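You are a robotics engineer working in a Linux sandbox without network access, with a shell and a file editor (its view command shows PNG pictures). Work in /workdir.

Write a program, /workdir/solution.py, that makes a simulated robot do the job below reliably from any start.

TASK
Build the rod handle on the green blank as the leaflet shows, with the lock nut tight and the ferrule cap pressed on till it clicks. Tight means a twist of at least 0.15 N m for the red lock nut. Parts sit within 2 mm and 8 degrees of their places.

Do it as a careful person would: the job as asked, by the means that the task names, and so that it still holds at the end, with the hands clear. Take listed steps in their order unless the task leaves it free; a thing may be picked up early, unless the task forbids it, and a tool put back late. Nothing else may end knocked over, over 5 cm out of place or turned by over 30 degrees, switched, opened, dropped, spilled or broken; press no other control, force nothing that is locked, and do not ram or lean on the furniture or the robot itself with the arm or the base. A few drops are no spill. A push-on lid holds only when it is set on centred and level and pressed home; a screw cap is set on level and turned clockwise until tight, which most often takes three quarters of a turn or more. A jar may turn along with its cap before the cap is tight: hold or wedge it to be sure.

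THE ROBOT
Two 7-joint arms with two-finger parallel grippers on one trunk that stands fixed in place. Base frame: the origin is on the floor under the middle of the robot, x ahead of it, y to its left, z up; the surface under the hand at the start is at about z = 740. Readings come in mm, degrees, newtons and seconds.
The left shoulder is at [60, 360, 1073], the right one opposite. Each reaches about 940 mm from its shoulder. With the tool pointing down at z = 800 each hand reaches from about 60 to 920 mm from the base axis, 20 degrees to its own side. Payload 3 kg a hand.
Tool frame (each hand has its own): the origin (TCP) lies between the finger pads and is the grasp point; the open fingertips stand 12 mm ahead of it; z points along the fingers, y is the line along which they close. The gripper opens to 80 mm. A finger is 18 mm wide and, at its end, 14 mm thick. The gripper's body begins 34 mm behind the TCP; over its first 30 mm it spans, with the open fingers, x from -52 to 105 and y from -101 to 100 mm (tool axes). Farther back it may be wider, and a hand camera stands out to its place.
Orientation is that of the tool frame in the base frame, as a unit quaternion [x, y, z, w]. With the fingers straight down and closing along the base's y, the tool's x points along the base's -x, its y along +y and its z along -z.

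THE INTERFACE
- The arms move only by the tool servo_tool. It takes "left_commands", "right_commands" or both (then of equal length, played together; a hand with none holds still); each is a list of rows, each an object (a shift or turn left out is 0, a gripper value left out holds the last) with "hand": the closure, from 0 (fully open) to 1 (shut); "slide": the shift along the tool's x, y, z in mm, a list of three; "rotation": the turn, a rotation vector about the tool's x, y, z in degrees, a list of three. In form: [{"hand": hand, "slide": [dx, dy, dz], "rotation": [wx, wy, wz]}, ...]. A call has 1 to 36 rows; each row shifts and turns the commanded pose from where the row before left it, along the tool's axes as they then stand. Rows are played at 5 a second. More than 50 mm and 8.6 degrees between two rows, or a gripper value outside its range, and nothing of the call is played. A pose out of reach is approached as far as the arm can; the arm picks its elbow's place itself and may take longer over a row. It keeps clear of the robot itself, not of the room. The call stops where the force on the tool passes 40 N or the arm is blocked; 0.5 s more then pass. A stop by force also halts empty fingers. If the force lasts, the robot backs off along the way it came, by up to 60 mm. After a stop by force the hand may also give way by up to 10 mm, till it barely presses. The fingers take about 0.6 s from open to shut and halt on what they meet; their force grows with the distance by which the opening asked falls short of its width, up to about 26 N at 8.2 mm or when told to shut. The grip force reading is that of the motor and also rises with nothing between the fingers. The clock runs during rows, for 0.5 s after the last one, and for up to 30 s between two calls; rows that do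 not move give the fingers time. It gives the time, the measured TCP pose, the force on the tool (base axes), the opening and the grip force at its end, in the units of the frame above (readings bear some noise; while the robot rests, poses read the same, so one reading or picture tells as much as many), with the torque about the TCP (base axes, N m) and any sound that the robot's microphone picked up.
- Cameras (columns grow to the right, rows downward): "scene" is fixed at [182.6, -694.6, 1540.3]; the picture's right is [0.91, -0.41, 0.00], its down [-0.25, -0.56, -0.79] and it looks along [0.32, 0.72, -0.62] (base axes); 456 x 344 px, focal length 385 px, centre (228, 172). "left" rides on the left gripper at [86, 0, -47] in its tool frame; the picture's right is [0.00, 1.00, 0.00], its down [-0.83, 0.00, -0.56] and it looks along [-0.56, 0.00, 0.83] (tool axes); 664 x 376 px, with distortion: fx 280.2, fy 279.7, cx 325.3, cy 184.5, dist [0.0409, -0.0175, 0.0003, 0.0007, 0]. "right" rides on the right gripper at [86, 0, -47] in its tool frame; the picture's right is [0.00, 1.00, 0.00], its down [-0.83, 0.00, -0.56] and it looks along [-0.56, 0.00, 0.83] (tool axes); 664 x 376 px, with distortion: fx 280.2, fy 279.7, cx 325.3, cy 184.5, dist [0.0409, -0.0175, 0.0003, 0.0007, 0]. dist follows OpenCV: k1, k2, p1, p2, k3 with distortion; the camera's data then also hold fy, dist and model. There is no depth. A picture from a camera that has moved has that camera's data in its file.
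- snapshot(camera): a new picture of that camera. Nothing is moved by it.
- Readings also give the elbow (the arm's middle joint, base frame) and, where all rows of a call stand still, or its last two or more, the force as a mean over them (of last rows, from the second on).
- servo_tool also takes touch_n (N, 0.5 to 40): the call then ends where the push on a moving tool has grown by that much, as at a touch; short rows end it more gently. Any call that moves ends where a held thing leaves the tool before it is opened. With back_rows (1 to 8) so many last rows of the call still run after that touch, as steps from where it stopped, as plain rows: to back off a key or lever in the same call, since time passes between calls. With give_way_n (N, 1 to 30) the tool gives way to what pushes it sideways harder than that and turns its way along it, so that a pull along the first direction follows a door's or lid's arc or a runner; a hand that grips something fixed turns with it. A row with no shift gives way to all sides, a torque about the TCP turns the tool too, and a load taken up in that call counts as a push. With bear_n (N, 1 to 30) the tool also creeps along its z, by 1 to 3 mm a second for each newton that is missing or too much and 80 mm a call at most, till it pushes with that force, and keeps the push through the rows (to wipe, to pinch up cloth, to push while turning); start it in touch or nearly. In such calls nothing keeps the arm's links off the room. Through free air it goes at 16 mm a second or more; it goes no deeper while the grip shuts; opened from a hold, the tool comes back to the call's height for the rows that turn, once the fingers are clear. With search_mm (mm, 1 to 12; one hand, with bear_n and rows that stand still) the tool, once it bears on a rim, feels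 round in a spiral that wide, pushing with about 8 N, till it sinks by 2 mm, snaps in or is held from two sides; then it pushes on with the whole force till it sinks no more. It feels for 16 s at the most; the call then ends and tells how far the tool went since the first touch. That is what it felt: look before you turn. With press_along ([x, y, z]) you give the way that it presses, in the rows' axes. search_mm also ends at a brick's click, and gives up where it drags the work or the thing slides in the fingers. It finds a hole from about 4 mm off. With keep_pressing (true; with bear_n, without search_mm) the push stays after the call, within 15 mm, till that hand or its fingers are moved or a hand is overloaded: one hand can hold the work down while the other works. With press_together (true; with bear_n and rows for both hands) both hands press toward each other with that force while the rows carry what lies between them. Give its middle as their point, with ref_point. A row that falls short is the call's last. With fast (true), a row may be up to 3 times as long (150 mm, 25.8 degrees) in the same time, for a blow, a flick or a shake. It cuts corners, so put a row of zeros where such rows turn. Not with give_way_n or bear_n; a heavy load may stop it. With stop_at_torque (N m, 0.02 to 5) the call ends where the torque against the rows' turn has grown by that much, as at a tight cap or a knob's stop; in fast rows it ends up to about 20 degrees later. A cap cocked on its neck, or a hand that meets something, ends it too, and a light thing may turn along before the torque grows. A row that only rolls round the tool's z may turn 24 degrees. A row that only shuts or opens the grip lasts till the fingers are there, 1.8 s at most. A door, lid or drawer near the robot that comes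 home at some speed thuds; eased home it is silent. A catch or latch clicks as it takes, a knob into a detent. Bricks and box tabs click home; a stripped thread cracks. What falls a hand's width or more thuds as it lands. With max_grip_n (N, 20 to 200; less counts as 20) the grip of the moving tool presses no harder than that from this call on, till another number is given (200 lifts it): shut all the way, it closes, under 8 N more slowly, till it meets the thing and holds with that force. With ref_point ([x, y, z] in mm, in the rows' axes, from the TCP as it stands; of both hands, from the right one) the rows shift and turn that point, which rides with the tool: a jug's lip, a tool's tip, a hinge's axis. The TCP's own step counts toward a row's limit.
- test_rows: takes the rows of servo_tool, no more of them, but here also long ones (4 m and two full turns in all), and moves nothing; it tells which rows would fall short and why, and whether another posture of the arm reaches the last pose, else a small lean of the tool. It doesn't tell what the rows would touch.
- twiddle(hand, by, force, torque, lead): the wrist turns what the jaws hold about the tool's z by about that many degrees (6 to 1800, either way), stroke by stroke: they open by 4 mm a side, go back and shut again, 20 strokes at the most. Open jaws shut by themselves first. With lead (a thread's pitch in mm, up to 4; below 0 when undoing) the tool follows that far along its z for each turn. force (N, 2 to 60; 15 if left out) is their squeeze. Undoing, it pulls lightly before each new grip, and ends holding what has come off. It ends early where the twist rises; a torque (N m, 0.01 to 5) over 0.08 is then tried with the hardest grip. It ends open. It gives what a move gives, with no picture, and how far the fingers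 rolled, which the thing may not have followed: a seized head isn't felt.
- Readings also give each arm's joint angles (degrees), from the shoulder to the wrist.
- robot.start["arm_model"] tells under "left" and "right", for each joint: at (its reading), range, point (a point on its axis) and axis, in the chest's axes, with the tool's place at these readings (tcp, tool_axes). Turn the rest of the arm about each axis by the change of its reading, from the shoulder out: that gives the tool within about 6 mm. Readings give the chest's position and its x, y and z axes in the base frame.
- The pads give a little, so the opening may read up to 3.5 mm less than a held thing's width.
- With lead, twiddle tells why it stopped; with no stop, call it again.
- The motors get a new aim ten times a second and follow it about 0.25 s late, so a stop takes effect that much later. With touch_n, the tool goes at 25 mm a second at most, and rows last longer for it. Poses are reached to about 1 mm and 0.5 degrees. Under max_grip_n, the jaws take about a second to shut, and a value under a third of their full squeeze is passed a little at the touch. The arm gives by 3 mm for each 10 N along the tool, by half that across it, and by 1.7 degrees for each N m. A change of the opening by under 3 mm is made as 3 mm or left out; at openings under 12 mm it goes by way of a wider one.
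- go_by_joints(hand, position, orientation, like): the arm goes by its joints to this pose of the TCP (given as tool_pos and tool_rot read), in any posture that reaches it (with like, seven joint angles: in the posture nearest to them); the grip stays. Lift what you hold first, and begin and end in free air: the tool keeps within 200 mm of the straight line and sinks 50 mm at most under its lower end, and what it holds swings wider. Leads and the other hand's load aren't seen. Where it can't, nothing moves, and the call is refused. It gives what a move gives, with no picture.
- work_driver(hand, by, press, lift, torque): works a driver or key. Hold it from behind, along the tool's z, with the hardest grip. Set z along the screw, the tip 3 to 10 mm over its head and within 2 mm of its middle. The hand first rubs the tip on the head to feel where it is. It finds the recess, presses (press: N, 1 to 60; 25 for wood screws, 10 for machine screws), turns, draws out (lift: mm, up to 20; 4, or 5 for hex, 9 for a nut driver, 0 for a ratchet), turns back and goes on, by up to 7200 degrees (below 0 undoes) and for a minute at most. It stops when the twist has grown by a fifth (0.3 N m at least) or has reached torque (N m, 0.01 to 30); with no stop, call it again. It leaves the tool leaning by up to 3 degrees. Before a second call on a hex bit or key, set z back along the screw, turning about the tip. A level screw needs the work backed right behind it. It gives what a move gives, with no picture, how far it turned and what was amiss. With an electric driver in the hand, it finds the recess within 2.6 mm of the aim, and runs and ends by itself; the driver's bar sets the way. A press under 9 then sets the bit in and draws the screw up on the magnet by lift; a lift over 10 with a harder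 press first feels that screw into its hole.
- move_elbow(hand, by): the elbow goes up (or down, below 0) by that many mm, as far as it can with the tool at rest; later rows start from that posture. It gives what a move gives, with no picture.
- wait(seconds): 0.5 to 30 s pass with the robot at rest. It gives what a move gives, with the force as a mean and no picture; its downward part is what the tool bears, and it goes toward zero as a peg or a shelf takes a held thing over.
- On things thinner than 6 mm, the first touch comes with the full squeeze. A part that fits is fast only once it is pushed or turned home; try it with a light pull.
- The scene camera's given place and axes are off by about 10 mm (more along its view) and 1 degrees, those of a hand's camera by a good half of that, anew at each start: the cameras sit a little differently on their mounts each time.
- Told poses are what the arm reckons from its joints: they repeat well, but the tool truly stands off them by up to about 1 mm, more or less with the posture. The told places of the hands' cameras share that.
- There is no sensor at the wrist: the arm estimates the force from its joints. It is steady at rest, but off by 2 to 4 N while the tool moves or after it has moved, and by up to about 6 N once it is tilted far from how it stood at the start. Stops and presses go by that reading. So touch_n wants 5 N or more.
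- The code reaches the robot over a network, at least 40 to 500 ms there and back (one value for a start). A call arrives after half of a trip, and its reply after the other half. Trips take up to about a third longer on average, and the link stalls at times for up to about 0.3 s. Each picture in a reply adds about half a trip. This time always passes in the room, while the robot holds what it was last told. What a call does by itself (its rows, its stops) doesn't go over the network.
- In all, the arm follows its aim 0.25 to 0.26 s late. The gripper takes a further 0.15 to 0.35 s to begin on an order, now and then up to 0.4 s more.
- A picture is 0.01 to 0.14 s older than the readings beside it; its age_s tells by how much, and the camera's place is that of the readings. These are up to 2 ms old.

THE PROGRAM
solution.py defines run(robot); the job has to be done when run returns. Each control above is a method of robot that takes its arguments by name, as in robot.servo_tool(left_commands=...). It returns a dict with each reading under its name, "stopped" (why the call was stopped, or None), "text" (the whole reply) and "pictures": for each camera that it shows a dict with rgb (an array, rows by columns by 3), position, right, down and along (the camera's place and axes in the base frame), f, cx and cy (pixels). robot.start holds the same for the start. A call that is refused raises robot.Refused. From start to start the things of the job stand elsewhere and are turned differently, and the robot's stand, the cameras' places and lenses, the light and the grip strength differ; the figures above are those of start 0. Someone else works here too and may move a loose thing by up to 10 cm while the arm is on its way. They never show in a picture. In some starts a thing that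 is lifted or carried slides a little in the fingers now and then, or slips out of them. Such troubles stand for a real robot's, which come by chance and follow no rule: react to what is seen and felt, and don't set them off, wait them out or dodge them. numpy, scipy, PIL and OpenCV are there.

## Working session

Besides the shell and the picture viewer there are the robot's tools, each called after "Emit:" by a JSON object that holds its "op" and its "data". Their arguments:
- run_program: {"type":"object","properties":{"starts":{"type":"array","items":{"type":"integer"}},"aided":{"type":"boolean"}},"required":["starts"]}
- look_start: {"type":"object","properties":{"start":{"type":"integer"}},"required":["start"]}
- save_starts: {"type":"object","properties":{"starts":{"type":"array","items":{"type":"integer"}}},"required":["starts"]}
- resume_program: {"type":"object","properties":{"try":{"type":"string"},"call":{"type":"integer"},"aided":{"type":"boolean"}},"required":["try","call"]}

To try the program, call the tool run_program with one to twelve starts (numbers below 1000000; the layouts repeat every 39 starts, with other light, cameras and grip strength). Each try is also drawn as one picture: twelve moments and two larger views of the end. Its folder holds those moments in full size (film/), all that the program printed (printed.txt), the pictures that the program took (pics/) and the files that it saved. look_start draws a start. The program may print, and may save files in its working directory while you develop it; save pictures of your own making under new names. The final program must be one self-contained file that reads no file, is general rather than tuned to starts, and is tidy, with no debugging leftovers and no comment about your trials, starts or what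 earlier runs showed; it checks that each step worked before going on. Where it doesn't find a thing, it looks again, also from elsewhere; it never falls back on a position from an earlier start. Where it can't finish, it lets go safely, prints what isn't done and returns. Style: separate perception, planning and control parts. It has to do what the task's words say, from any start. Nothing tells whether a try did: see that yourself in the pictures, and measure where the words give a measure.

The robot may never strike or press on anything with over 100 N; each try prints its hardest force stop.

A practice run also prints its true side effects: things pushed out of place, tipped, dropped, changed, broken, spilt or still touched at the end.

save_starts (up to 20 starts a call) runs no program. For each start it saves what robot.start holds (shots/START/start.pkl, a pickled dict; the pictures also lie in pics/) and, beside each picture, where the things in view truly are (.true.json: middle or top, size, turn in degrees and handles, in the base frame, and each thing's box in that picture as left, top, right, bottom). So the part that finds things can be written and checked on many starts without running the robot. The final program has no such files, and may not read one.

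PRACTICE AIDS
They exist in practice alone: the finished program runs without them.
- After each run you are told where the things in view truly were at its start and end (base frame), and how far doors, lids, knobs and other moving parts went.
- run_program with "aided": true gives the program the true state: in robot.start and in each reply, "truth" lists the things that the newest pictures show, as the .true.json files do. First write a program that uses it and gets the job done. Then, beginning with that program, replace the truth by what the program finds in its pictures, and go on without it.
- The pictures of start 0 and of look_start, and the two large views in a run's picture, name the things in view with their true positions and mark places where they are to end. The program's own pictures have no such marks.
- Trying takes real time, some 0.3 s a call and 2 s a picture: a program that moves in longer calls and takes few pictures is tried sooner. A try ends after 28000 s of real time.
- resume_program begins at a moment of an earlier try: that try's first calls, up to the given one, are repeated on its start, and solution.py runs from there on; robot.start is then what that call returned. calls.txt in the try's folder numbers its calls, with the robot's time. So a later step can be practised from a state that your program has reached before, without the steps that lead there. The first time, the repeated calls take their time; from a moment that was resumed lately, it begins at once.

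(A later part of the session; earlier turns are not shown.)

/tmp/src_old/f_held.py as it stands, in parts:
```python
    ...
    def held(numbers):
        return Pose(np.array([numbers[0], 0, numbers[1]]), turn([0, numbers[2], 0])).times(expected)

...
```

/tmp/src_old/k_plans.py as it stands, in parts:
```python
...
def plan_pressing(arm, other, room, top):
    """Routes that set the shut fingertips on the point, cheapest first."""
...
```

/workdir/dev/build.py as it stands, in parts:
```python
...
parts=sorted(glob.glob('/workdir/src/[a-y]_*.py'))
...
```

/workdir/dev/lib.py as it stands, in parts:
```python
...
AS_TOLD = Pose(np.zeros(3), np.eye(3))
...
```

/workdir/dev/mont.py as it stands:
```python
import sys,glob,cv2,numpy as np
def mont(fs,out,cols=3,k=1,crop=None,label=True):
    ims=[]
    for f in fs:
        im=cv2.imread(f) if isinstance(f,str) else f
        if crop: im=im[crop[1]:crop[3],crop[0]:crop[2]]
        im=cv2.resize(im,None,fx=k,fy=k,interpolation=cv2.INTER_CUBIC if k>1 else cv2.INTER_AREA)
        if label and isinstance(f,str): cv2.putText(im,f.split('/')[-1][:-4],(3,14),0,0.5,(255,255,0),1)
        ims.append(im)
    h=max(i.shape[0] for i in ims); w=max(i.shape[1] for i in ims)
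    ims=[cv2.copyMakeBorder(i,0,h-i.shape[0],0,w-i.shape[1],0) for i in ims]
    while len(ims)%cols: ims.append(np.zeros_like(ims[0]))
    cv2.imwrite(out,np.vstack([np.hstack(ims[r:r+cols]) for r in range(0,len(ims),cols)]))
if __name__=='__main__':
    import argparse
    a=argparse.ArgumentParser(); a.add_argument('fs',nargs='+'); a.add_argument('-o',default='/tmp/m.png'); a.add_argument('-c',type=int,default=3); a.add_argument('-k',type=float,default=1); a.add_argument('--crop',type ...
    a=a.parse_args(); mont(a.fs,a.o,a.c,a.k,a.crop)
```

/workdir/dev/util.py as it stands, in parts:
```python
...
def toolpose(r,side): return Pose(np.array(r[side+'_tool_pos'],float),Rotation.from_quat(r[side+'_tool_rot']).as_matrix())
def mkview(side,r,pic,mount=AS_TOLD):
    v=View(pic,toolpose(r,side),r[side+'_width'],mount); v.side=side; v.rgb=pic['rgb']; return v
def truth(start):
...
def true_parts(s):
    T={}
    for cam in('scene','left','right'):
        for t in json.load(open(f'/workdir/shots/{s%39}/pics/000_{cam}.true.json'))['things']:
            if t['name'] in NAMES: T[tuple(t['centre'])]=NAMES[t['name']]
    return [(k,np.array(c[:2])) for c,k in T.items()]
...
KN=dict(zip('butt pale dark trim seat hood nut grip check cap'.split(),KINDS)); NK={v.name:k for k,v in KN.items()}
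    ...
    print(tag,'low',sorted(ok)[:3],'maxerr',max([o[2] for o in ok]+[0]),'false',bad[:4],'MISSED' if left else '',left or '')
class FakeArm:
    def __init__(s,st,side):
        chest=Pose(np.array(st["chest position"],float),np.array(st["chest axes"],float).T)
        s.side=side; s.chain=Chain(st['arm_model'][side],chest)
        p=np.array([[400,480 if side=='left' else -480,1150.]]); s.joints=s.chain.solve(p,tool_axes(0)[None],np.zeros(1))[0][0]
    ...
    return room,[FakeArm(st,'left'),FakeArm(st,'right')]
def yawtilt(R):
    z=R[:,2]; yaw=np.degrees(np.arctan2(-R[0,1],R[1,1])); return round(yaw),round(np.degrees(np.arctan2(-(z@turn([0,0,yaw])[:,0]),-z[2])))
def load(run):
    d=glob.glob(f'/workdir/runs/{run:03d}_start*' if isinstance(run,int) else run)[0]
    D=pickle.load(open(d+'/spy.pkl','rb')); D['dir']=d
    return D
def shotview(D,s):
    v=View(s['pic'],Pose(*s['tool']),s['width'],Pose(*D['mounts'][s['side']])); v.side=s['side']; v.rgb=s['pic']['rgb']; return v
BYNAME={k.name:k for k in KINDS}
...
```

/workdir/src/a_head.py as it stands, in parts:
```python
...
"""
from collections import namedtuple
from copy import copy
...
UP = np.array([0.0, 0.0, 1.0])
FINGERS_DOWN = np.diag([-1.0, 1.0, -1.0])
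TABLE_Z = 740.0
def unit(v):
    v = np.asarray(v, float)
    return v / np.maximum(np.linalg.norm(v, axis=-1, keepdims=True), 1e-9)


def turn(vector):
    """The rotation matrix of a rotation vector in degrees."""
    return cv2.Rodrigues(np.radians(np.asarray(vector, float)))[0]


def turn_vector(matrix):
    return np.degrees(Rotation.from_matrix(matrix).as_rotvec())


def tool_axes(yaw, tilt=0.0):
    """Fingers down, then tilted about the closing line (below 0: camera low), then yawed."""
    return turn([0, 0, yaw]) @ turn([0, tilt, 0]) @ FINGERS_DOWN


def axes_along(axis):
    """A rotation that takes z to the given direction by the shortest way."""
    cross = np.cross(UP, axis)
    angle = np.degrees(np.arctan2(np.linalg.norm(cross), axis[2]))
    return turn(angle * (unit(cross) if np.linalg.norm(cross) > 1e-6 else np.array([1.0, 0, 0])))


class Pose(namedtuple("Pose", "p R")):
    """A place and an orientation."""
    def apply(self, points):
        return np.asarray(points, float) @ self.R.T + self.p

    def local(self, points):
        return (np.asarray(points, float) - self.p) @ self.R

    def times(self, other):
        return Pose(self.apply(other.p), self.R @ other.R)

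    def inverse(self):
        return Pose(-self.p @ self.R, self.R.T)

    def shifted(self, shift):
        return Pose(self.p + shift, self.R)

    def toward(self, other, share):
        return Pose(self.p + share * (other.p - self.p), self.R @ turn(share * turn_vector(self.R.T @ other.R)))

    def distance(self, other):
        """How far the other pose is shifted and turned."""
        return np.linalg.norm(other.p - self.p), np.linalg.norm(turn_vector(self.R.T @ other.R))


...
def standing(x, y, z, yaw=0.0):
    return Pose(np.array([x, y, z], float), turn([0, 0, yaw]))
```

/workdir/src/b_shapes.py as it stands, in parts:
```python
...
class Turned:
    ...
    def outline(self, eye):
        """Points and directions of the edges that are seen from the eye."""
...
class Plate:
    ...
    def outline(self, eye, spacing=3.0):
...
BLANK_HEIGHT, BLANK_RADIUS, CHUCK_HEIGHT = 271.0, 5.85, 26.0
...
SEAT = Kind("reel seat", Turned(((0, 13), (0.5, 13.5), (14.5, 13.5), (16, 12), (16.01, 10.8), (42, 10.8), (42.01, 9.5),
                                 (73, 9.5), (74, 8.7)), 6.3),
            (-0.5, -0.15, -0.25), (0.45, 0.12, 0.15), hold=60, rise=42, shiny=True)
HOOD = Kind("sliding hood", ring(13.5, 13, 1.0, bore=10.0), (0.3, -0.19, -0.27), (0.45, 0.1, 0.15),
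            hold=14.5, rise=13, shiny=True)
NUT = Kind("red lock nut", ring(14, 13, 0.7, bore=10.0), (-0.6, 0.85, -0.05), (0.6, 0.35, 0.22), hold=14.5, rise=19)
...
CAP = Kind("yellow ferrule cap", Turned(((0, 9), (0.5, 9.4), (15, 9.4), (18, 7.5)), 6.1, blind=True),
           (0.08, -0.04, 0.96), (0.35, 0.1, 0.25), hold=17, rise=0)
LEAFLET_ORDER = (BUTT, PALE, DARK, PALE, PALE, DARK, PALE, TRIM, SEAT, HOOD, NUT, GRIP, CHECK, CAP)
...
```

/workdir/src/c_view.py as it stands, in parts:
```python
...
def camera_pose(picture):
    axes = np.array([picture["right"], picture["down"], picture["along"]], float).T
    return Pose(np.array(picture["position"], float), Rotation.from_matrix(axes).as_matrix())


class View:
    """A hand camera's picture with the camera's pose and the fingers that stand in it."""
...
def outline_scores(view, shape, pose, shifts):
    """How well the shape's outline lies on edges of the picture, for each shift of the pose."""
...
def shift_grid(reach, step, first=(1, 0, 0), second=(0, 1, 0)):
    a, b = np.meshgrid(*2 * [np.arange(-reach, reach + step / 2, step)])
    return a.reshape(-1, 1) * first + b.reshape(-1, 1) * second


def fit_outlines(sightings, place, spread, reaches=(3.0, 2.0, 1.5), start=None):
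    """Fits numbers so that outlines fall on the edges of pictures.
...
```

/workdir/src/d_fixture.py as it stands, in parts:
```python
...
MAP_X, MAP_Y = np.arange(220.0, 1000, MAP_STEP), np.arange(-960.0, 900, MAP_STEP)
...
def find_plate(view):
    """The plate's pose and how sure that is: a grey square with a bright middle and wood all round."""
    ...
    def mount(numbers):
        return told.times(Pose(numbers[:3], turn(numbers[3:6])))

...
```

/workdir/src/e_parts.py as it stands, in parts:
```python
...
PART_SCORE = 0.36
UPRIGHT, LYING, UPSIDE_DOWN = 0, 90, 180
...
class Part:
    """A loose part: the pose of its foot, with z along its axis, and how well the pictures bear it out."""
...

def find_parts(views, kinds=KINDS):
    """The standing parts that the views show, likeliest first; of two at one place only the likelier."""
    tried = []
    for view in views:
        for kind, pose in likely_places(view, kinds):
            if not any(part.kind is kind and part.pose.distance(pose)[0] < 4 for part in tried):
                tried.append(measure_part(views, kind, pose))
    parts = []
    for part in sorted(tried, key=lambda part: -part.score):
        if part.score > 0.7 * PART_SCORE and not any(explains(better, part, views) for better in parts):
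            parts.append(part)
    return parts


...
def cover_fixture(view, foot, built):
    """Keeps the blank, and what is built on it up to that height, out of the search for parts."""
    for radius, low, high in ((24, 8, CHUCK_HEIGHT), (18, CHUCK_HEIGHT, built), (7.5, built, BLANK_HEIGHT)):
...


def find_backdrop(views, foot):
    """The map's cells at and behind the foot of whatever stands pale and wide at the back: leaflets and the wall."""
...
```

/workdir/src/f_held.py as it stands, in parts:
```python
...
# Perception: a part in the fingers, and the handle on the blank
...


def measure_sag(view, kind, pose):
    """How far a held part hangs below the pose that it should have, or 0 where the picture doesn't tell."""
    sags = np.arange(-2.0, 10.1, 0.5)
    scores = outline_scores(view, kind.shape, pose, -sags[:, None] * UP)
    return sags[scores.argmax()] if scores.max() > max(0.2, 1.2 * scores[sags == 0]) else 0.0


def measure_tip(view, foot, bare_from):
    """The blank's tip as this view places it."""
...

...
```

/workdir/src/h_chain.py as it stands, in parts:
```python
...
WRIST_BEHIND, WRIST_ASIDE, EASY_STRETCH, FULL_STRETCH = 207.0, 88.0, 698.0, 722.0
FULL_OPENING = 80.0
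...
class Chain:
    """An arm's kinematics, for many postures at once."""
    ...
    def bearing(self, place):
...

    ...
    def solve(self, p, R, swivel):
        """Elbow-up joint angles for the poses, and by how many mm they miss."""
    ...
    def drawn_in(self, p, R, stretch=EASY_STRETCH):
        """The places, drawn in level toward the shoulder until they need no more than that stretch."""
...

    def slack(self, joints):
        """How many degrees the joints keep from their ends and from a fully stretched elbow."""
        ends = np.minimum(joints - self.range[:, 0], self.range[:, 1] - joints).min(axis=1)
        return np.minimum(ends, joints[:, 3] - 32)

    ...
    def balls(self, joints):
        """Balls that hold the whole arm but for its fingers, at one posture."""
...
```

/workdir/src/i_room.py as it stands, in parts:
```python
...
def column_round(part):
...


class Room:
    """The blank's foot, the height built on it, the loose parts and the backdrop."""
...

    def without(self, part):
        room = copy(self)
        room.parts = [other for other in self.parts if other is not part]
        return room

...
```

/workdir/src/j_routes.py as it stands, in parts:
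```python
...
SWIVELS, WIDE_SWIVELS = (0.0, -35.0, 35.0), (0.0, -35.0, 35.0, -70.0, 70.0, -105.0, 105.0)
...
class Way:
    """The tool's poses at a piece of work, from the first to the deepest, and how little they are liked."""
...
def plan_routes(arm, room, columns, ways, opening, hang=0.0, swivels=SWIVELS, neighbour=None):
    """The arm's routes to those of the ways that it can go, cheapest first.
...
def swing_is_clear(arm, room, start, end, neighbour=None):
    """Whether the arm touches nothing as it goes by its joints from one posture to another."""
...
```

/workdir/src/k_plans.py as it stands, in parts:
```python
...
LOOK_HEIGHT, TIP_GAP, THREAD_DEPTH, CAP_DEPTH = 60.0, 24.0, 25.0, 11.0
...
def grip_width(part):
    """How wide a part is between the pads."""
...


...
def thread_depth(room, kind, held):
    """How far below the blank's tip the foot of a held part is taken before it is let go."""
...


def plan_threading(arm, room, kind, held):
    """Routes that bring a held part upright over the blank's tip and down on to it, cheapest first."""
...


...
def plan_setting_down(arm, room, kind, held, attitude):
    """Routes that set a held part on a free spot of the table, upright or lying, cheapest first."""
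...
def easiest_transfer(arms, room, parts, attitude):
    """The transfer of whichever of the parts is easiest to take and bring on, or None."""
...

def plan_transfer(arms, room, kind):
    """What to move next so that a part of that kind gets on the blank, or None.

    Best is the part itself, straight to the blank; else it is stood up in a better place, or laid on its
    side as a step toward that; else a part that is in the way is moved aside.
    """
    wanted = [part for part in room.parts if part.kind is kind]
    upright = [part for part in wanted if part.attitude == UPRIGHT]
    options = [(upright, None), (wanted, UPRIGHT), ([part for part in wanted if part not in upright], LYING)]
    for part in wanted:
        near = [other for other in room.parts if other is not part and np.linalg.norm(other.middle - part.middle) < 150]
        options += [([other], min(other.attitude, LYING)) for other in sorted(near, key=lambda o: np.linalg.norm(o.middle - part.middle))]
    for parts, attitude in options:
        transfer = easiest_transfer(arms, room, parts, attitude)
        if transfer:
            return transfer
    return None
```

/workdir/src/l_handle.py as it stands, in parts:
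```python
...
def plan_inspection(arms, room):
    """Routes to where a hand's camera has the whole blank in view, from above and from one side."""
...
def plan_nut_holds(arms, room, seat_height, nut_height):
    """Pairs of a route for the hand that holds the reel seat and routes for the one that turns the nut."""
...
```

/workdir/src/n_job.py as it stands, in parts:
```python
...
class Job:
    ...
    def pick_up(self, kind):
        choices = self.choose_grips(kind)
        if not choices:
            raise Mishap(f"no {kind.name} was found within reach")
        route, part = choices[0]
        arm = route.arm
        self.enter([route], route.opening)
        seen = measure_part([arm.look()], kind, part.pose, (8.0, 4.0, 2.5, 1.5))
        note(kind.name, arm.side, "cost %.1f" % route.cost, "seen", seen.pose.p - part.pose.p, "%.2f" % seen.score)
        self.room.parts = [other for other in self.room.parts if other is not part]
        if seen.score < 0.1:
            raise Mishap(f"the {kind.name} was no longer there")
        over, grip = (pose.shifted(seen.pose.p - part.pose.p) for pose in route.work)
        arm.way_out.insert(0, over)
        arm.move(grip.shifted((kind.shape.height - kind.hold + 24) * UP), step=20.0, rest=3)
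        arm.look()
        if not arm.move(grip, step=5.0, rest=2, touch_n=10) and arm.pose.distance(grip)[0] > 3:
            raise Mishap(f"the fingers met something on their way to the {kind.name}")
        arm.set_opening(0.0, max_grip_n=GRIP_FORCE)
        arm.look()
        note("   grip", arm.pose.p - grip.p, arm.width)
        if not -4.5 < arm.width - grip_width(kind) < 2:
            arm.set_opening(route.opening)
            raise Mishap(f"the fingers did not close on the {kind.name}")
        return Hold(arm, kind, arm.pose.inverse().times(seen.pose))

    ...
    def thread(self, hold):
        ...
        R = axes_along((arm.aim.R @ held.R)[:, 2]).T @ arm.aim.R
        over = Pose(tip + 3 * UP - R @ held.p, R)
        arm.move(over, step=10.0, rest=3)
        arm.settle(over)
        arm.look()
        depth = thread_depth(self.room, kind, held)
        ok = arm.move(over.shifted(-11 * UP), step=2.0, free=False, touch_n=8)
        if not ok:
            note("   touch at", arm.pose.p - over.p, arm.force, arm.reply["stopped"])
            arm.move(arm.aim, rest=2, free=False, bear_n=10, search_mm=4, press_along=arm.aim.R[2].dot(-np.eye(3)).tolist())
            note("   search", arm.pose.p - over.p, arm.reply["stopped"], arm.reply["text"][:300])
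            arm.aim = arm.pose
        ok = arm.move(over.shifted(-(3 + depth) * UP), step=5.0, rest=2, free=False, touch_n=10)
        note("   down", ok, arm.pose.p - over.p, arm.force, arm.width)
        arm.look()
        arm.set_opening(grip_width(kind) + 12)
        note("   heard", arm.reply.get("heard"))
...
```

```bash
cd /workdir; python3 - <<'E'
t=open('src/k_plans.py').read()
i=t.index('def plan_transfer(')
t=t[:i]+'''def next_step(arms, room, parts):
    """The transfer that does most for one of the parts, or None.

    Best is straight to the blank; else it is stood up in a better place, or laid on its side as a step toward that.
    """
    upright = [part for part in parts if part.attitude == UPRIGHT]
    return (easiest_transfer(arms, room, upright, None) or easiest_transfer(arms, room, parts, UPRIGHT)
            or easiest_transfer(arms, room, [part for part in parts if part not in upright], LYING))


def plan_transfer(arms, room, kind):
    """What to move next so that a part of that kind gets on the blank: itself, or a part in its way; or None."""
    wanted = [part for part in room.parts if part.kind is kind]
    transfer = next_step(arms, room, wanted)
    if transfer:
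        return transfer
    unhindered = next_step(arms, room.without(*room.parts), wanted)
    for route in unhindered.routes[:10] if unhindered else []:
        for other in room.without(unhindered.part).parts:
            if not plan_routes(route.arm, room, [column_round(other)], [Way(route.work)], route.opening, swivels=WIDE_SWIVELS):
                transfer = easiest_transfer(arms, room, [other], min(other.attitude, LYING))
                if transfer:
                    return transfer
    return None
'''
open('src/k_plans.py','w').write(t)
t=open('src/i_room.py').read()
t=t.replace('''    def without(self, part):
        room = copy(self)
        room.parts = [other for other in self.parts if other is not part]
''','''    def without(self, *parts):
        room = copy(self)
        room.parts = [part for part in self.parts if part not in parts]
''')
open('src/i_room.py','w').write(t)
E
cat > src/m_arm.py <<'E'
# ======================================================================================
# Control: one arm
# ======================================================================================

ROWS_PER_CALL = 36
PARKED = np.array([400.0, 480.0, 1150.0])
TIGHT_LEEWAY = 10.0


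class Mishap(Exception):
    """A step did not work out."""


class Arm:
    """One arm: its newest readings, the pose it was last told, its camera and its moves."""

    def __init__(self, robot, side):
        self.robot, self.side, self.sign = robot, side, 1 if side == "left" else -1
        start = robot.start
        chest = Pose(np.array(start["chest position"], float), np.array(start["chest axes"], float).T)
        self.chain = Chain(start["arm_model"][side], chest)
        self.parked = Pose(PARKED * [1, self.sign, 1], FINGERS_DOWN)
        self.parked_joints = self.chain.solve(self.parked.p[None], self.parked.R[None], np.zeros(1))[0][0]
        self.neighbour = None  # the balls of the other arm when it is parked
        self.way_out, self.heard = [], ""
        self.read(start)
        self.aim = self.pose
        self.mount = self.told_mount = self.pose.inverse().times(camera_pose(start["pictures"][side]))

    def read(self, reply):
        def value(name):
            return np.array(reply[f"{self.side}_{name}"], float)

        self.reply = reply
        self.pose = Pose(value("tool_pos"), Rotation.from_quat(value("tool_rot")).as_matrix())
        self.joints, self.torque, self.width = value("joint angles"), value("torque"), float(value("width"))
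        self.heard += reply.get("heard") or ""

    def look(self):
        """A view from the hand's camera, whose told axes give the tool's more finely than the readings do."""
        picture = self.robot.snapshot(camera=self.side)["pictures"][self.side]
        return View(picture, Pose(self.pose.p, camera_pose(picture).R @ self.told_mount.R.T), self.width, self.mount)

    def steps(self, goals, step=40.0, angle=8.0):
        """The poses, one for each row, on the straight ways from the aim through the goals."""
        poses, last = [], self.aim
        for goal in goals:
            shift, turned = last.distance(goal)
            count = max(1, int(np.ceil(max(shift / step, turned / angle))))
            poses += [last.toward(goal, (i + 1) / count) for i in range(count)]
            last = goal
        return poses

    def rows(self, poses, opening=None):
        rows = []
        for last, pose in zip([self.aim] + poses, poses):
            rows.append({"slide": last.local(pose.p).tolist(), "rotation": turn_vector(last.R.T @ pose.R).tolist()})
            if opening is not None:
                rows[-1]["hand"] = float(np.clip(1 - opening / FULL_OPENING, 0, 1))
        return rows

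    def arrive(self, reply, goal):
        """Takes in a reply and says whether the move was played to its end."""
        self.read(reply)
        shift, turned = self.pose.distance(goal)
        done = not reply["stopped"] and "out of reach" not in reply["text"] and shift < 8 and turned < 4
        self.aim = goal if done else self.pose
        return done

    def play(self, rows, goal, **options):
        return self.arrive(self.robot.servo_tool(**{f"{self.side}_commands": rows}, **options), goal)

    def move(self, *goals, opening=None, step=40.0, angle=8.0, rest=0, **options):
        """Goes straight through the goals and rests there for some rows."""
        poses = self.steps(goals, step, angle) + rest * [goals[-1]]
        calls = [poses[first:first + ROWS_PER_CALL] for first in range(0, len(poses), ROWS_PER_CALL)]
        return all(self.play(self.rows(some, opening), some[-1], **options) for some in calls)

    def feel_to(self, goal, rest=2):
        """Goes slowly toward the goal until it is there or touches something, and says whether it is there."""
        return self.move(goal, step=5.0, rest=rest, touch_n=9) or self.pose.distance(goal)[0] < 2

    def press_down(self, force, rows=3, **options):
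        """Bears down with that force for some rows."""
        self.play(rows * [{}], self.aim, bear_n=force, press_along=(-self.aim.R[2]).tolist(), **options)
        self.aim = self.pose

    def grip(self, force):
        self.move(self.aim, opening=0.0, rest=1, max_grip_n=force)

    def open_to(self, opening, rest=2):
        self.move(self.aim, opening=opening, rest=rest)

    def go_by_joints(self, goal, like):
        try:
            reply = self.robot.go_by_joints(hand=self.side, position=goal.p.tolist(), like=list(map(float, like)),
                                            orientation=Rotation.from_matrix(goal.R).as_quat().tolist())
        except self.robot.Refused:
            return False
        if not self.arrive(reply, goal) and reply["stopped"]:
            raise Mishap(f"the {self.side} arm was stopped: {reply['stopped']}")
        return np.abs(self.joints - like).max() < 20

    def descend(self, route, opening=None):
        """Goes from the top of a route down to the first pose of its work; gently, where there is little room."""
        self.way_out = route.descent[::-1]
        care = {"touch_n": 15} if route.leeway < TIGHT_LEEWAY else {}
        if not self.move(*route.descent[1:], route.work[0], opening=opening, step=20.0, rest=4, **care):
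            self.way_out = [pose for pose in self.way_out if pose.p[2] > self.pose.p[2] - 5]
            raise Mishap(f"the {self.side} arm did not get down to its work: {self.reply['stopped']}")
        self.way_out.insert(0, route.work[0])

    def leave(self):
        """Goes back up the way by which it came down."""
        way, self.way_out = self.way_out, []
        if way and not self.move(*way) and self.reply["stopped"]:
            self.way_out = [pose for pose in way if pose.p[2] > self.pose.p[2] - 5]
            raise Mishap(f"the {self.side} arm was stopped on its way up: {self.reply['stopped']}")

    def park(self):
        self.leave()
        if np.abs(self.joints - self.parked_joints).max() > 15 or self.pose.distance(self.parked)[0] > 20:
            if not self.go_by_joints(self.parked, self.parked_joints):
                self.move(self.parked)
                self.go_by_joints(self.parked, self.parked_joints)


def move_together(arms, goals, opening=None):
    """Takes both arms straight to their goals in the same rows, and rests them there."""
    count = max(len(arm.steps([goal])) for arm, goal in zip(arms, goals))
    shares = np.minimum(np.arange(1, count + 4) / count, 1)
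    commands = {f"{arm.side}_commands": arm.rows([arm.aim.toward(goal, share) for share in shares], opening)
                for arm, goal in zip(arms, goals)}
    reply = arms[0].robot.servo_tool(**commands)
    for arm, goal in zip(arms, goals):
        arm.arrive(reply, goal)
E
cat > src/n_bench.py <<'E'
# ======================================================================================
# Control: both arms at the bench, and looking it over
# ======================================================================================

Station = namedtuple("Station", "x y z yaw tilt opening")
Station.__doc__ = "Where the left hand takes a picture of the table; the right hand mirrors it."
SURVEYS = ((Station(470, 190, 1075, 0, 22, 80), Station(720, 190, 1075, 0, 22, 20)),
           (Station(430, 380, 1100, 20, 15, 20), Station(690, 400, 1075, -15, 25, 80)),
           (Station(520, 140, 1130, -30, 10, 20), Station(740, 150, 1075, 25, 10, 80)),
           (Station(400, 620, 1100, 10, 25, 20), Station(660, 640, 1100, 20, 15, 80)))
PLATE_SCORE, CALIBRATION_SUPPORT = 0.3, 0.35


class Bench:
    """The two arms and what is known of the things before them."""

    def __init__(self, robot):
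        self.arms = [Arm(robot, side) for side in ("left", "right")]
        for arm in self.arms:
            arm.neighbour = self.other(arm).chain.balls(self.other(arm).parked_joints)
        self.room = None
        self.feet = {}  # the blank's foot as each arm finds it

    def other(self, arm):
        return self.arms[arm is self.arms[0]]

    def park(self):
        for arm in sorted(self.arms, key=lambda arm: not arm.way_out):
            arm.park()

    def enter(self, routes, opening=None, beside=None):
        """Goes down the first of the routes that can be gone.

        The other arm is parked for it, unless it is at work: then beside holds its balls.
        """
        for route in routes[:12]:
            arm = route.arm
            arm.leave()
            if swing_is_clear(arm, self.room, arm.parked_joints, route.joints, beside):
                if not beside:
                    self.other(arm).park()
                if not swing_is_clear(arm, self.room, arm.joints, route.joints, beside):
                    arm.park()
                if arm.go_by_joints(route.descent[0], route.joints):
                    arm.descend(route, route.opening if opening is None else opening)
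                    return route
                note("route failed", arm.joints, route.joints)
        raise Mishap("no arm found a way to its work")

    def survey(self, stations):
        """Views of the table from both hands, arm by arm."""
        views = {arm: [] for arm in self.arms}
        for x, y, z, yaw, tilt, opening in stations:
            goals = [Pose(np.array([x, arm.sign * y, z], float), tool_axes(arm.sign * yaw, tilt)) for arm in self.arms]
            move_together(self.arms, [arm.chain.within_reach(goal) for arm, goal in zip(self.arms, goals)], opening)
            for arm in self.arms:
                views[arm].append(arm.look())
        move_together(self.arms, [arm.parked for arm in self.arms], FULL_OPENING)
        self.park()
        return views

    def calibrate(self, arm, views, plate):
        """Looks down on the blank from three sides, fits the camera's mount and the blank's foot, and says if they fit."""
        over = arm.chain.within_reach(Pose(plate.p * [1, 1, 0] + (TABLE_Z + BLANK_HEIGHT + 40) * UP, FINGERS_DOWN)).p
        poses = [Pose(over, tool_axes(arm.chain.bearing(over) + yaw)) for yaw in (-70, 0, 70)]
        arm.way_out = [poses[-1].toward(arm.parked, 0.2).shifted(25 * UP)]
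        arm.move(poses[0].shifted(30 * UP))
        close_views = []
        for pose in poses:
            arm.move(pose, rest=4)
            close_views.append(arm.look())
        arm.park()
        arm.mount, self.feet[arm], support = calibrate(views + close_views, plate)
        note(arm.side, (arm.mount.p - arm.told_mount.p), self.feet[arm].p, np.round(100 * support.mean(axis=0)))
        return support.mean(axis=0).min() > CALIBRATION_SUPPORT

    def set_up(self):
        """Finds the blank, the cameras' true places and the backdrop, and gives the views of the table."""
        for stations in SURVEYS[:3]:
            views = self.survey(stations)
            table_views = sum(views.values(), [])
            plate, score = max(map(find_plate, table_views), key=lambda found: found[1])
            note("plate", score)
            if score > PLATE_SCORE and all([self.calibrate(arm, views[arm], plate) for arm in self.arms]):
                left, right = (self.feet[arm] for arm in self.arms)
                if left.distance(right)[0] < 4:
                    foot = left.toward(right, 0.5)
                    self.room = Room(foot, find_backdrop(table_views, foot))
                    return table_views
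            for arm in self.arms:
                arm.mount = arm.told_mount
        raise Mishap("the blank was not found")

    def take_stock(self, wanted, views=()):
        """Looks the table over, from more and more places, until all the wanted parts are found."""
        self.park()
        views = list(views)
        for stations in SURVEYS:
            if stations is not SURVEYS[0] or not views:
                views += sum(self.survey(stations).values(), [])
            for view in views:
                cover_fixture(view, self.room.foot, self.room.built)
            self.room.parts = [part for part in find_parts(views, list(dict.fromkeys(wanted))) if part.score > PART_SCORE]
            missing = Counter(wanted) - Counter(part.kind for part in self.room.parts)
            note("parts", len(self.room.parts), "of", len(wanted), [kind.name for kind in missing])
            if not missing:
                return
E
cat > src/o_job.py <<'E'
# ======================================================================================
# Control: the job
# ======================================================================================

GRIP_FORCE, NUT_GRIP_FORCE, FULL_GRIP = 22.0, 30.0, 200.0
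HOVER = 10.0
AIMS = ((0, 0, 3), (0, 0, 5), (1.5, 0, 5), (-1.5, 0, 5), (0, 1.5, 7), (0, -1.5, 7))  # off the tip, and how wide to feel
TIGHT_TWIST, MOST_STROKES = 0.15, 40
PRESSES = (14, 22, 30, 30)
TRIES_PER_PART = 10


@dataclass
class Hold:
    """A part in an arm's fingers: its pose in the tool's frame, and the opening that it took."""
    arm: Arm
    kind: Kind
    pose: Pose
    width: float

    @property
    def lost(self):
        return self.arm.width < self.width - 6

    def check(self):
        if self.lost:
            raise Mishap(f"the {self.kind.name} slipped out of the fingers")


def fits_width(width, expected):
    return -5.0 < width - expected < 2.0


class Job:
    def __init__(self, robot):
        self.bench = Bench(robot)
        self.arms = self.bench.arms
        self.to_do = list(LEAFLET_ORDER)
        self.hold = None

    @property
    def room(self):
        return self.bench.room

    # ---- one part

    def pick_up(self, part, routes):
        route = self.bench.enter(routes)
        arm, kind = route.arm, part.kind
        self.room.parts.remove(part)
        seen = measure_closely(arm.look(), part)
        note(kind.name, arm.side, "cost %.1f" % route.cost, "leeway %.0f" % route.leeway, yaw_tilt(route.work[-1].R), "seen", seen.pose.p - part.pose.p, "%.2f" % seen.score)
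        if seen.score < CLOSE_SCORE:
            raise Mishap(f"the {kind.name} was no longer there")
        over, grip = (pose.shifted(seen.middle - part.middle) for pose in route.work)
        arm.way_out.insert(0, over)
        top = seen.pose.apply(kind.shape.hull)[:, 2].max()
        if not arm.move(over, step=10.0) or not arm.feel_to(grip.shifted((top + 24 - grip.p[2]) * UP)):
            raise Mishap(f"the hand met something over the {kind.name}")
        again = measure_closely(arm.look(), seen)
        note("   again", again.pose.p - seen.pose.p, "%.2f" % again.score)
        if again.score < CLOSE_SCORE or np.linalg.norm(again.middle - seen.middle) > 3:
            raise Mishap(f"the {kind.name} was no longer there")
        if not arm.feel_to(grip):
            raise Mishap(f"the fingers met something on their way to the {kind.name}")
        arm.grip(GRIP_FORCE)
        note("   grip", arm.pose.p - grip.p, arm.width)
        if not fits_width(arm.width, grip_width(part)):
            arm.open_to(route.opening)
            raise Mishap(f"the fingers did not close on the {kind.name}")
        self.hold = Hold(arm, kind, centred(arm.pose.inverse().times(seen.pose), kind), arm.width)
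        arm.leave()
        self.hold.check()

    def let_go(self):
        hold, self.hold = self.hold, None
        hold.arm.open_to(hold.width + 12, rest=4)

    def set_down(self, attitude):
        hold, arm = self.hold, self.hold.arm
        route = self.bench.enter(plan_setting_down(arm, self.room, hold.kind, hold.pose, attitude), opening=0.0)
        hold.check()
        arm.feel_to(route.work[-1])
        self.let_go()
        arm.leave()

    def feel_on(self, start, depth, engaged, width):
        """Lowers the held part from over the tip, feeling for its bore where it touches, and says if it is on."""
        arm = self.hold.arm
        for _ in range(3):
            missing = arm.pose.p[2] - (start.p[2] - HOVER - depth)
            if missing < 2 or arm.feel_to(arm.aim.shifted(-missing * UP)):
                break
            self.hold.check()
            note("   touch at", arm.pose.p - start.p + HOVER * UP)
            arm.press_down(10, search_mm=width)
            note("   search", arm.pose.p - start.p + HOVER * UP, arm.reply["stopped"])
            if start.p[2] - HOVER - arm.pose.p[2] > engaged:
                break
        self.hold.check()
        return start.p[2] - HOVER - arm.pose.p[2] > engaged

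    def thread(self):
        """Puts the held part over the blank's tip and lets it slide down."""
        hold, arm, kind = self.hold, self.hold.arm, self.hold.kind
        self.bench.enter(plan_threading(arm, self.room, kind, hold.pose), opening=0.0)
        hold.check()
        view = arm.look()
        sag = measure_sag(view, kind, view.tool.times(hold.pose))
        tip = measure_tip(view, self.bench.feet[arm], max(self.room.built + 15, 150))
        note("   sag", sag, "tip", tip - self.bench.feet[arm].apply(BLANK_HEIGHT * UP))
        foot = arm.aim.times(hold.pose).p - sag * UP
        over = arm.aim.shifted(tip + HOVER * UP - foot)
        arm.way_out.insert(0, over)
        depth = thread_depth(self.room, kind, hold.pose)
        for x, y, width in AIMS:
            arm.move(over.shifted((x, y, 0)), step=10.0, rest=4)
            hold.check()
            if self.feel_on(over, depth, CAP_DEPTH - 5 if kind.shape.blind else 18.0, width):
                arm.way_out.insert(0, Pose(np.r_[arm.aim.p[:2], over.p[2]], arm.aim.R))
                note("   down", arm.pose.p - over.p + HOVER * UP, arm.width)
                return self.let_go()
            arm.move(arm.aim.shifted((over.p[2] - arm.aim.p[2]) * UP), step=10.0, rest=4)
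            arm.aim = arm.pose
        raise Mishap(f"the {kind.name} would not go on the blank")

    def inspect(self, kind):
        arm = self.bench.enter(plan_inspection(self.arms, self.room)).arm
        arm.look()

    def put_on(self, kind):
        for _ in range(TRIES_PER_PART):
            try:
                transfer = plan_transfer(self.arms, self.room, kind)
                if not transfer:
                    raise Mishap(f"no {kind.name} was found within reach")
                self.pick_up(transfer.part, transfer.routes)
                if transfer.attitude is None:
                    self.thread()
                    self.inspect(kind)
                    return
                self.set_down(transfer.attitude)
            except Mishap as mishap:
                note("MISHAP", mishap)
                self.free_hands()
            self.bench.take_stock(self.to_do)
        raise Mishap(f"the {kind.name} could not be put on")

    def free_hands(self):
        """Sets down what is held, and parks the arms."""
        if self.hold and not self.hold.lost:
            self.set_down(UPRIGHT)
        self.hold = None
        self.bench.park()

    # ---- the nut and the cap

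    def stroke(self, turner, holder, route):
        """Turns the nut once along the route's arc, and gives the twist that it took at the end."""
        _, start, end = route.work
        turner.grip(NUT_GRIP_FORCE)
        if not fits_width(turner.width, 2 * NUT.shape.radius):
            raise Mishap("the fingers did not close on the lock nut")
        turner.move(end, angle=4.0, rest=2)
        holder.read(turner.reply)
        strained = turner.torque[2] - holder.torque[2]
        turner.open_to(route.opening)
        holder.read(turner.reply)
        twist = (strained - (turner.torque[2] - holder.torque[2])) / 2
        if not turner.move(start, rest=1):
            raise Mishap("the hand was stopped at the lock nut")
        return twist

    def tighten_nut(self):
        seat = self.room.built - SEAT.rise - HOOD.rise - NUT.rise
        pairs = plan_nut_holds(self.arms, self.room, seat + 10.5, seat + 64)
        self.bench.park()
        hold, turns = pairs[0]
        holder = self.bench.enter([hold]).arm
        if not holder.feel_to(hold.work[1]):
            raise Mishap("the hand met something on its way to the reel seat")
        route = self.bench.enter(turns, beside=holder.chain.balls(holder.joints))
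        turner = route.arm
        if not turner.feel_to(route.work[1]):
            raise Mishap("the hand met something on its way to the lock nut")
        holder.grip(FULL_GRIP)
        note("holder", holder.side, holder.width)
        twists = []
        while len(twists) < MOST_STROKES and not (len(twists) >= 4 and np.mean(twists[-4:]) > TIGHT_TWIST):
            twists.append(self.stroke(turner, holder, route))
        note("twists", np.round(100 * np.array(twists)))
        turner.look()
        holder.open_to(hold.opening)
        turner.park()
        holder.leave()

    def press_cap(self):
        top = self.room.tip + (CAP.shape.height - CAP_DEPTH) * UP
        route = self.bench.enter(plan_pressing(self.arms, self.room, top))
        arm = route.arm
        arm.feel_to(route.work[1].shifted(self.bench.feet[arm].p - self.room.foot.p))
        for force in PRESSES:
            arm.press_down(force, rows=10)
            note("press", force, arm.pose.p, arm.reply.get("heard"), arm.reply["stopped"])
            if any("snap" in arm.heard for arm in self.arms):
                break
        arm.leave()

    def build(self):
        self.bench.take_stock(self.to_do, self.bench.set_up())
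        while self.to_do:
            kind = self.to_do[0]
            self.put_on(kind)
            self.to_do.pop(0)
            self.room.built += kind.rise
            if kind is NUT:
                self.tighten_nut()
            if kind is CAP:
                self.press_cap()
                self.inspect(kind)
E
rm src/n_job.py
python3 - <<'E'
def sub(path,old,new,count=1):
    t=open(path).read(); assert old in t,(path,old); open(path,'w').write(t.replace(old,new,count))
sub('/workdir/src/a_head.py','from collections import namedtuple','from collections import Counter, namedtuple')
sub('/workdir/src/h_chain.py','''    def slack(self''','''    def within_reach(self, pose):
        return Pose(self.drawn_in(pose.p[None], pose.R[None], EASY_STRETCH + 8)[0], pose.R)

    def slack(self''')
sub('/workdir/src/e_parts.py','''def find_parts(''','''CLOSE_SCORE = 0.25


def measure_closely(view, part):
    """A part that the view shows from near by, fitted anew, and scored by its outline."""
    shifts = shift_grid(6, 0.75)
    pose = part.pose.shifted(shifts[outline_scores(view, part.kind.shape, part.pose, shifts).argmax()])
    shift, support = fit_outlines([(view, part.kind.shape)], lambda n, *_: view.pose.inverse().times(pose.shifted([n[0], n[1], 0])), [3, 3])
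    return Part(part.kind, pose.shifted([*shift, 0]), support[0])


def find_parts(''')
sub('/workdir/src/f_held.py','''def measure_sag(''','''def centred(held, kind):
    """A part's pose in the tool's frame after the flat pads have closed on it and drawn its axis between them."""
    axis = held.R[:, 2]
    middle = held.apply(kind.shape.height / 2 * UP) * [1, 0, 1]
    R = axes_along(unit(axis * [1, 0, 1])) @ axes_along(axis).T @ held.R
    return Pose(middle - kind.shape.height / 2 * R[:, 2], R)


def measure_sag(''')
E
cat > dev/main_spy.py <<'E'
def yaw_tilt(R):
    z=R[:,2]; yaw=np.degrees(np.arctan2(-R[0,1],R[1,1])); return round(yaw),round(np.degrees(np.arctan2(-(z@turn([0,0,yaw])[:,0]),-z[2])))
def run(robot):
    import pickle,sys,traceback,time
    np.set_printoptions(precision=1,suppress=True,linewidth=200)
    log=[]; shots=[]; lines=[]
    global note
    def note(*w): lines.append(f'[{len(log)}] '+' '.join(str(x) for x in w))
    saved=pickle.load(open(RESUME,'rb')) if globals().get('RESUME') else None
    class Spy:
        start=saved['start'] if saved else robot.start; Refused=robot.Refused
        def __getattr__(s,n):
            def f(**k):
                r=getattr(robot,n)(**k)
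                if n=='snapshot': s.pic=r['pictures'][k['camera']]
                log.append((n,k,{a:b for a,b in r.items() if a not in('pictures',)}))
                if 'leant' in r.get('text',''): note('LEANT',[l for l in r['text'].split('\n') if 'leant' in l])
                return r
            return f
    spy=Spy(); job=Job(spy); look=Arm.look
    if saved:
        r=robot.wait(seconds=0.5)
        for a in job.arms: a.read(r); a.aim=a.pose; a.mount=Pose(*saved['mounts'][a.side]); job.bench.feet[a]=Pose(*saved['feet'][a.side])
    job.saved=saved; job.spy=spy
    def spied(arm):
        v=look(arm); f=sys._getframe(1)
        loc={k:(tuple(x) if isinstance(x,Pose) else x.name if isinstance(x,Kind) else (x.kind.name,tuple(x.pose)) if isinstance(x,(Part,Hold)) else None) for k,x in f.f_locals.items() if isinstance(x,(Pose,Kind,Part,Hold))}
        shots.append(dict(call=len(log),tag=f.f_code.co_name,line=f.f_lineno,side=arm.side,pic=spy.pic,tool=tuple(v.tool),width=arm.width,todo=len(job.to_do),built=job.room.built if job.room else 0,loc=loc))
        return v
    Arm.look=spied
    t=time.process_time()
    try:
        work(job)
    except Exception:
        note(traceback.format_exc())
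    print('left',len(job.to_do),'calls',len(log),'pics',len(shots),'cpu',round(time.process_time()-t),'touches',sum('touch at' in l for l in lines),[l[:110] for l in lines if 'MISHAP' in l or 'Traceback' in l or 'failed' in l or 'LEANT' in l][:4])
    open('notes.txt','w').write('\n'.join(lines)+'\n')
    pickle.dump(dict(new=1,start=dict(spy.start),shots=shots,log=log,feet={k.side:tuple(v) for k,v in job.bench.feet.items()},mounts={a.side:tuple(a.mount) for a in job.arms}),open('spy.pkl','wb'))
def restore(job,done):
    b=job.bench; foot=b.feet[job.arms[0]].toward(b.feet[job.arms[1]],0.5)
    vs=[View(s['pic'],Pose(*s['tool']),s['width'],Pose(*job.saved['mounts'][s['side']])) for s in job.saved['shots'][:4]]
    b.room=Room(foot,find_backdrop(vs,foot))
    for k in LEAFLET_ORDER[:done]: b.room.built+=k.rise
    job.to_do=list(LEAFLET_ORDER[done:])
E
cat > dev/w_full.py <<'E'
def work(job):
    job.build()
    job.bench.park()
E
python3 - <<'E'
t=open('/workdir/dev/util.py').read()
t=t.replace('''def mkview(side,r,pic,mount=AS_TOLD):
    v=View(pic,toolpose(r,side),r[side+'_width'],mount);''','''AS_TOLD=Pose(np.zeros(3),np.eye(3))
def mkview(side,r,pic,mount=AS_TOLD):
    v=View(pic,toolpose(r,side),r[side+'_width'],toolpose(r,side).inverse().times(camera_pose(pic)).times(mount));''')
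t=t.replace('''    v=View(s['pic'],Pose(*s['tool']),s['width'],Pose(*D['mounts'][s['side']]));''','''    m=Pose(*D['mounts'][s['side']])
    if not D.get('new'): m=Pose(*s['tool']).inverse().times(camera_pose(s['pic'])).times(m)
    v=View(s['pic'],Pose(*s['tool']),s['width'],m);''')
i=t.index('class FakeArm'); j=t.index('def yawtilt')
t=t[:i]+'''class FakeRobot:
    def __init__(s,st): s.start=st
def fake_arms(st):
    arms=Bench(FakeRobot(st)).arms
    for a in arms: a.joints=a.parked_joints
    return arms
def layout(s):
    st=pickle.load(open(f'/workdir/shots/{s}/start.pkl','rb'))
    foot,bd=pickle.load(open('/workdir/dev/layouts.pkl','rb'))[s]
    vs=[mkview(sd,st,st['pictures'][sd]) for sd in('left','right')]
    plate,score=max((find_plate(v) for v in vs),key=lambda r:r[1])
    if score>0.45: foot=Pose(plate.p*[1,1,0]+740*UP,plate.R)
    full=np.zeros((len(MAP_X),len(MAP_Y)),bool); o=int((-720-MAP_Y[0])/2); full[:bd.shape[0],o:o+bd.shape[1]]=bd
    room=Room(foot,full); room.parts=[Part(KN[k],standing(*c,740),1) for k,c in true_parts(s)]
    return room,fake_arms(st)
'''+t[j:]
open('/workdir/dev/util.py','w').write(t)
E
python3 dev/build.py dev/main_spy.py dev/w_full.py; cat > /tmp/feas.py <<'E'
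from util import *
for s in map(int,sys.argv[1:]):
    room,arms=layout(s); out=[]; t=time.time()
    for kind in LEAFLET_ORDER:
        tr=plan_transfer(arms,room,kind)
        if not tr: out.append(NK[kind.name]+':NONE')
        else:
            r=tr.routes[0]
            if tr.attitude is not None or r.cost>5 or r.leeway<5: out.append(f'{NK[kind.name]}>{NK[tr.part.kind.name]}:{tr.attitude},{r.cost:.1f},{r.leeway:.0f},{yawtilt(r.work[-1].R)}')
            if not any(swing_is_clear(q.arm,room,q.arm.parked_joints,q.joints) for q in tr.routes[:12]): out.append('SWING')
            room.parts.remove(tr.part)
        room.built+=kind.rise
        if kind is NUT:
            seat=room.built-SEAT.rise-HOOD.rise-NUT.rise
            P=plan_nut_holds(arms,room,seat+10.5,seat+64)
            out.append('nut %d %.1f %.1f'%(len(P),P[0][0].cost,P[0][1][0].cost) if P else 'NUT NONE')
            if P:
                h,T=P[0]
                if not swing_is_clear(h.arm,room,h.arm.parked_joints,h.joints): out.append('HSWING')
                if not any(swing_is_clear(q.arm,room,q.arm.parked_joints,q.joints,h.arm.chain.balls(h.work_joints)) for q in T[:12]): out.append('TSWING')
    I=plan_inspection(arms,room); out.append('insp '+','.join('%.1f'%min([r.cost for r in I if r.arm is a]+[99]) for a in arms))
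    print(s,round(time.time()-t),*out,flush=True)
E
export OMP_NUM_THREADS=1 OPENBLAS_NUM_THREADS=1; (dev/py /tmp/feas.py $(seq 0 2 38) > /tmp/f0.txt 2>&1 &  dev/py /tmp/feas.py $(seq 1 2 38) > /tmp/f1.txt 2>&1; wait); sort -n /tmp/f0.txt /tmp/f1.txt
```

```text
1748 lines
0 14 nut 8 0.7 1.1 insp 0.3,0.3
1 14 nut 8 0.6 1.1 insp 0.4,0.2
2 14 nut 8 0.7 1.6 insp 0.3,0.3
3 12 nut 7 0.6 1.2 insp 0.3,0.5
4 13 butt>butt:None,5.4,24,(145, 48) nut 7 0.6 1.1 insp 0.4,0.3
5 13 nut 8 0.6 1.2 insp 0.3,0.4
6 15 nut 8 0.7 1.3 check>check:None,9.9,12,(-100, 48) insp 0.3,0.3
7 11 dark>dark:None,15.1,0,(-105, 56) nut 6 0.6 1.6 insp 0.4,0.3
8 17 dark>dark:None,5.8,19,(-160, 44) nut 9 0.7 1.2 insp 0.3,0.4
9 13 pale>seat:0,2.2,28,(15, -16) seat:NONE nut 7 0.6 1.2 insp 0.3,0.4
10 14 butt>butt:None,5.8,34,(-110, 48) nut 8 0.7 1.3 insp 0.3,0.3
11 12 nut 6 0.6 1.1 insp 0.6,0.2
12 12 nut 8 0.7 1.1 insp 0.3,0.3
13 11 nut 8 0.7 1.2 insp 0.3,0.3
14 12 nut 6 0.6 1.3 insp 0.4,0.4
15 13 nut 8 0.7 1.1 insp 0.3,0.4
16 13 nut 9 0.6 1.1 insp 0.4,0.2
17 12 pale>pale:None,10.2,1,(-40, -16) nut 6 1.4 1.2 insp 0.3,0.4
18 15 nut 9 0.7 1.1 insp 0.4,0.3
19 13 nut 8 0.7 1.1 insp 0.3,0.4
20 12 nut 9 0.7 1.1 insp 0.3,0.4
21 15 pale>pale:None,5.3,12,(-60, 44) nut 9 0.7 1.1 grip:NONE insp 0.4,0.3
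22 14 nut 9 0.7 1.1 insp 0.4,0.3
23 12 pale>pale:None,7.7,5,(35, 36) nut 8 0.7 1.1 insp 0.2,0.4
24 13 nut 8 0.7 1.3 insp 0.3,0.3
25 18 nut>nut:None,5.4,12,(105, 36) nut 7 0.6 1.1 insp 0.4,0.3
26 12 nut 8 0.7 1.1 cap>cap:None,13.7,1,(180, -24) insp 0.3,0.4
27 12 dark>dark:None,5.5,18,(-85, 48) nut 9 0.7 1.1 insp 0.4,0.3
28 15 nut 9 0.7 1.1 insp 0.4,0.3
29 13 nut 8 0.7 1.1 insp 0.3,0.3
30 14 nut 9 0.6 1.1 insp 0.4,0.2
31 11 nut 7 0.6 1.6 insp 0.4,0.3
32 11 nut 6 0.6 1.9 check>check:None,11.6,15,(-105, 48) insp 0.4,0.4
33 17 seat>seat:None,5.9,28,(-95, 48) nut 7 0.6 1.1 check>check:None,9.2,9,(-55, 36) insp 0.4,0.3
34 15 pale>pale:None,5.6,15,(-140, 36) nut 7 0.6 1.2 insp 0.3,0.4
35 12 nut 9 0.7 1.1 insp 0.4,0.3
36 14 pale>pale:None,9.2,3,(-70, 44) nut 7 0.6 2.6 insp 0.4,0.3
37 13 nut 8 0.7 1.2 insp 0.3,0.3
38 11 nut 6 0.6 1.2 insp 0.4,0.4
```

```bash
cd /workdir
cp /tmp/feas.py dev/feas.py; cat > /tmp/a.py <<'E'
from util import *
for s,k in ((21,'grip'),(7,'dark'),(26,'cap'),(17,'pale'),(32,'check'),(9,'pale')):
    room,arms=layout(s)
    print(s,'foot',room.foot.p[:2],[(p.pose.p[:2],float(room.distance(p.pose.p[None],[]))) for p in room.parts if p.kind is KN[k]])
    bd=room.backdrop==0
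    cols=np.nonzero(bd.any(0))[0]
    print('   backdrop',[(int(MAP_Y[c]),int(MAP_X[bd[:,c].argmax()])) for c in cols[::max(1,len(cols)//8)]])
E
dev/py /tmp/a.py
```

```text
21 foot [617.02 -76.16] []
   backdrop [(-720, 792), (-632, 792), (12, 816), (100, 822), (188, 832), (276, 840), (364, 850), (562, 700), (650, 700)]
7 foot [710.97 -82.37] [(array([524., 109.]), 190.0419456256892), (array([846., -46.]), 79.76841027249556)]
   backdrop [(-720, 910), (-636, 910), (50, 942), (134, 940), (218, 938), (302, 936), (386, 934), (566, 806), (650, 806)]
26 foot [628.4   88.15] [(array([699.,  76.]), 15.934057332123245)]
   backdrop [(-720, 794), (-614, 796), (-508, 796), (126, 874), (232, 822), (338, 818), (444, 772), (550, 768), (656, 938)]
17 foot [714.19  80.25] [(array([822., 114.]), 53.10929207174924), (array([654., -99.]), 124.42134138160996), (array([656., 401.]), 233.19101817834562), (array([465., 140.]), 194.2971901494513)]
   backdrop [(-720, 898), (-632, 900), (-544, 898), (-456, 900), (208, 914), (296, 920), (384, 926), (472, 932), (560, 938)]
32 foot [707.56  17.6 ] [(array([836.,  -3.]), 73.70626962342548)]
   backdrop [(-720, 906), (-640, 906), (-560, 908), (92, 940), (172, 942), (252, 946), (332, 948), (412, 950), (646, 778)]
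9 foot [706.12  72.73] [(array([790., 198.]), 76.78694583615798), (array([543.,  14.]), 107.46017919983916), (array([817.,  40.]), 56.64764179921927), (array([590., 122.]), 62.18762688678497)]
   backdrop [(-720, 900), (-636, 900), (-552, 890), (-468, 888), (74, 914), (158, 918), (242, 924), (326, 928), (410, 932)]/tmp/a.py:4: DeprecationWarning: Conversion of an array with ndim > 0 to a scalar is deprecated, and will error in future. Ensure you extract a single element from your array before performing this operation. (Deprecated NumPy 1.25.)
  print(s,'foot',room.foot.p[:2],[(p.pose.p[:2],float(room.distance(p.pose.p[None],[]))) for p in room.parts if p.kind is KN[k]])
```

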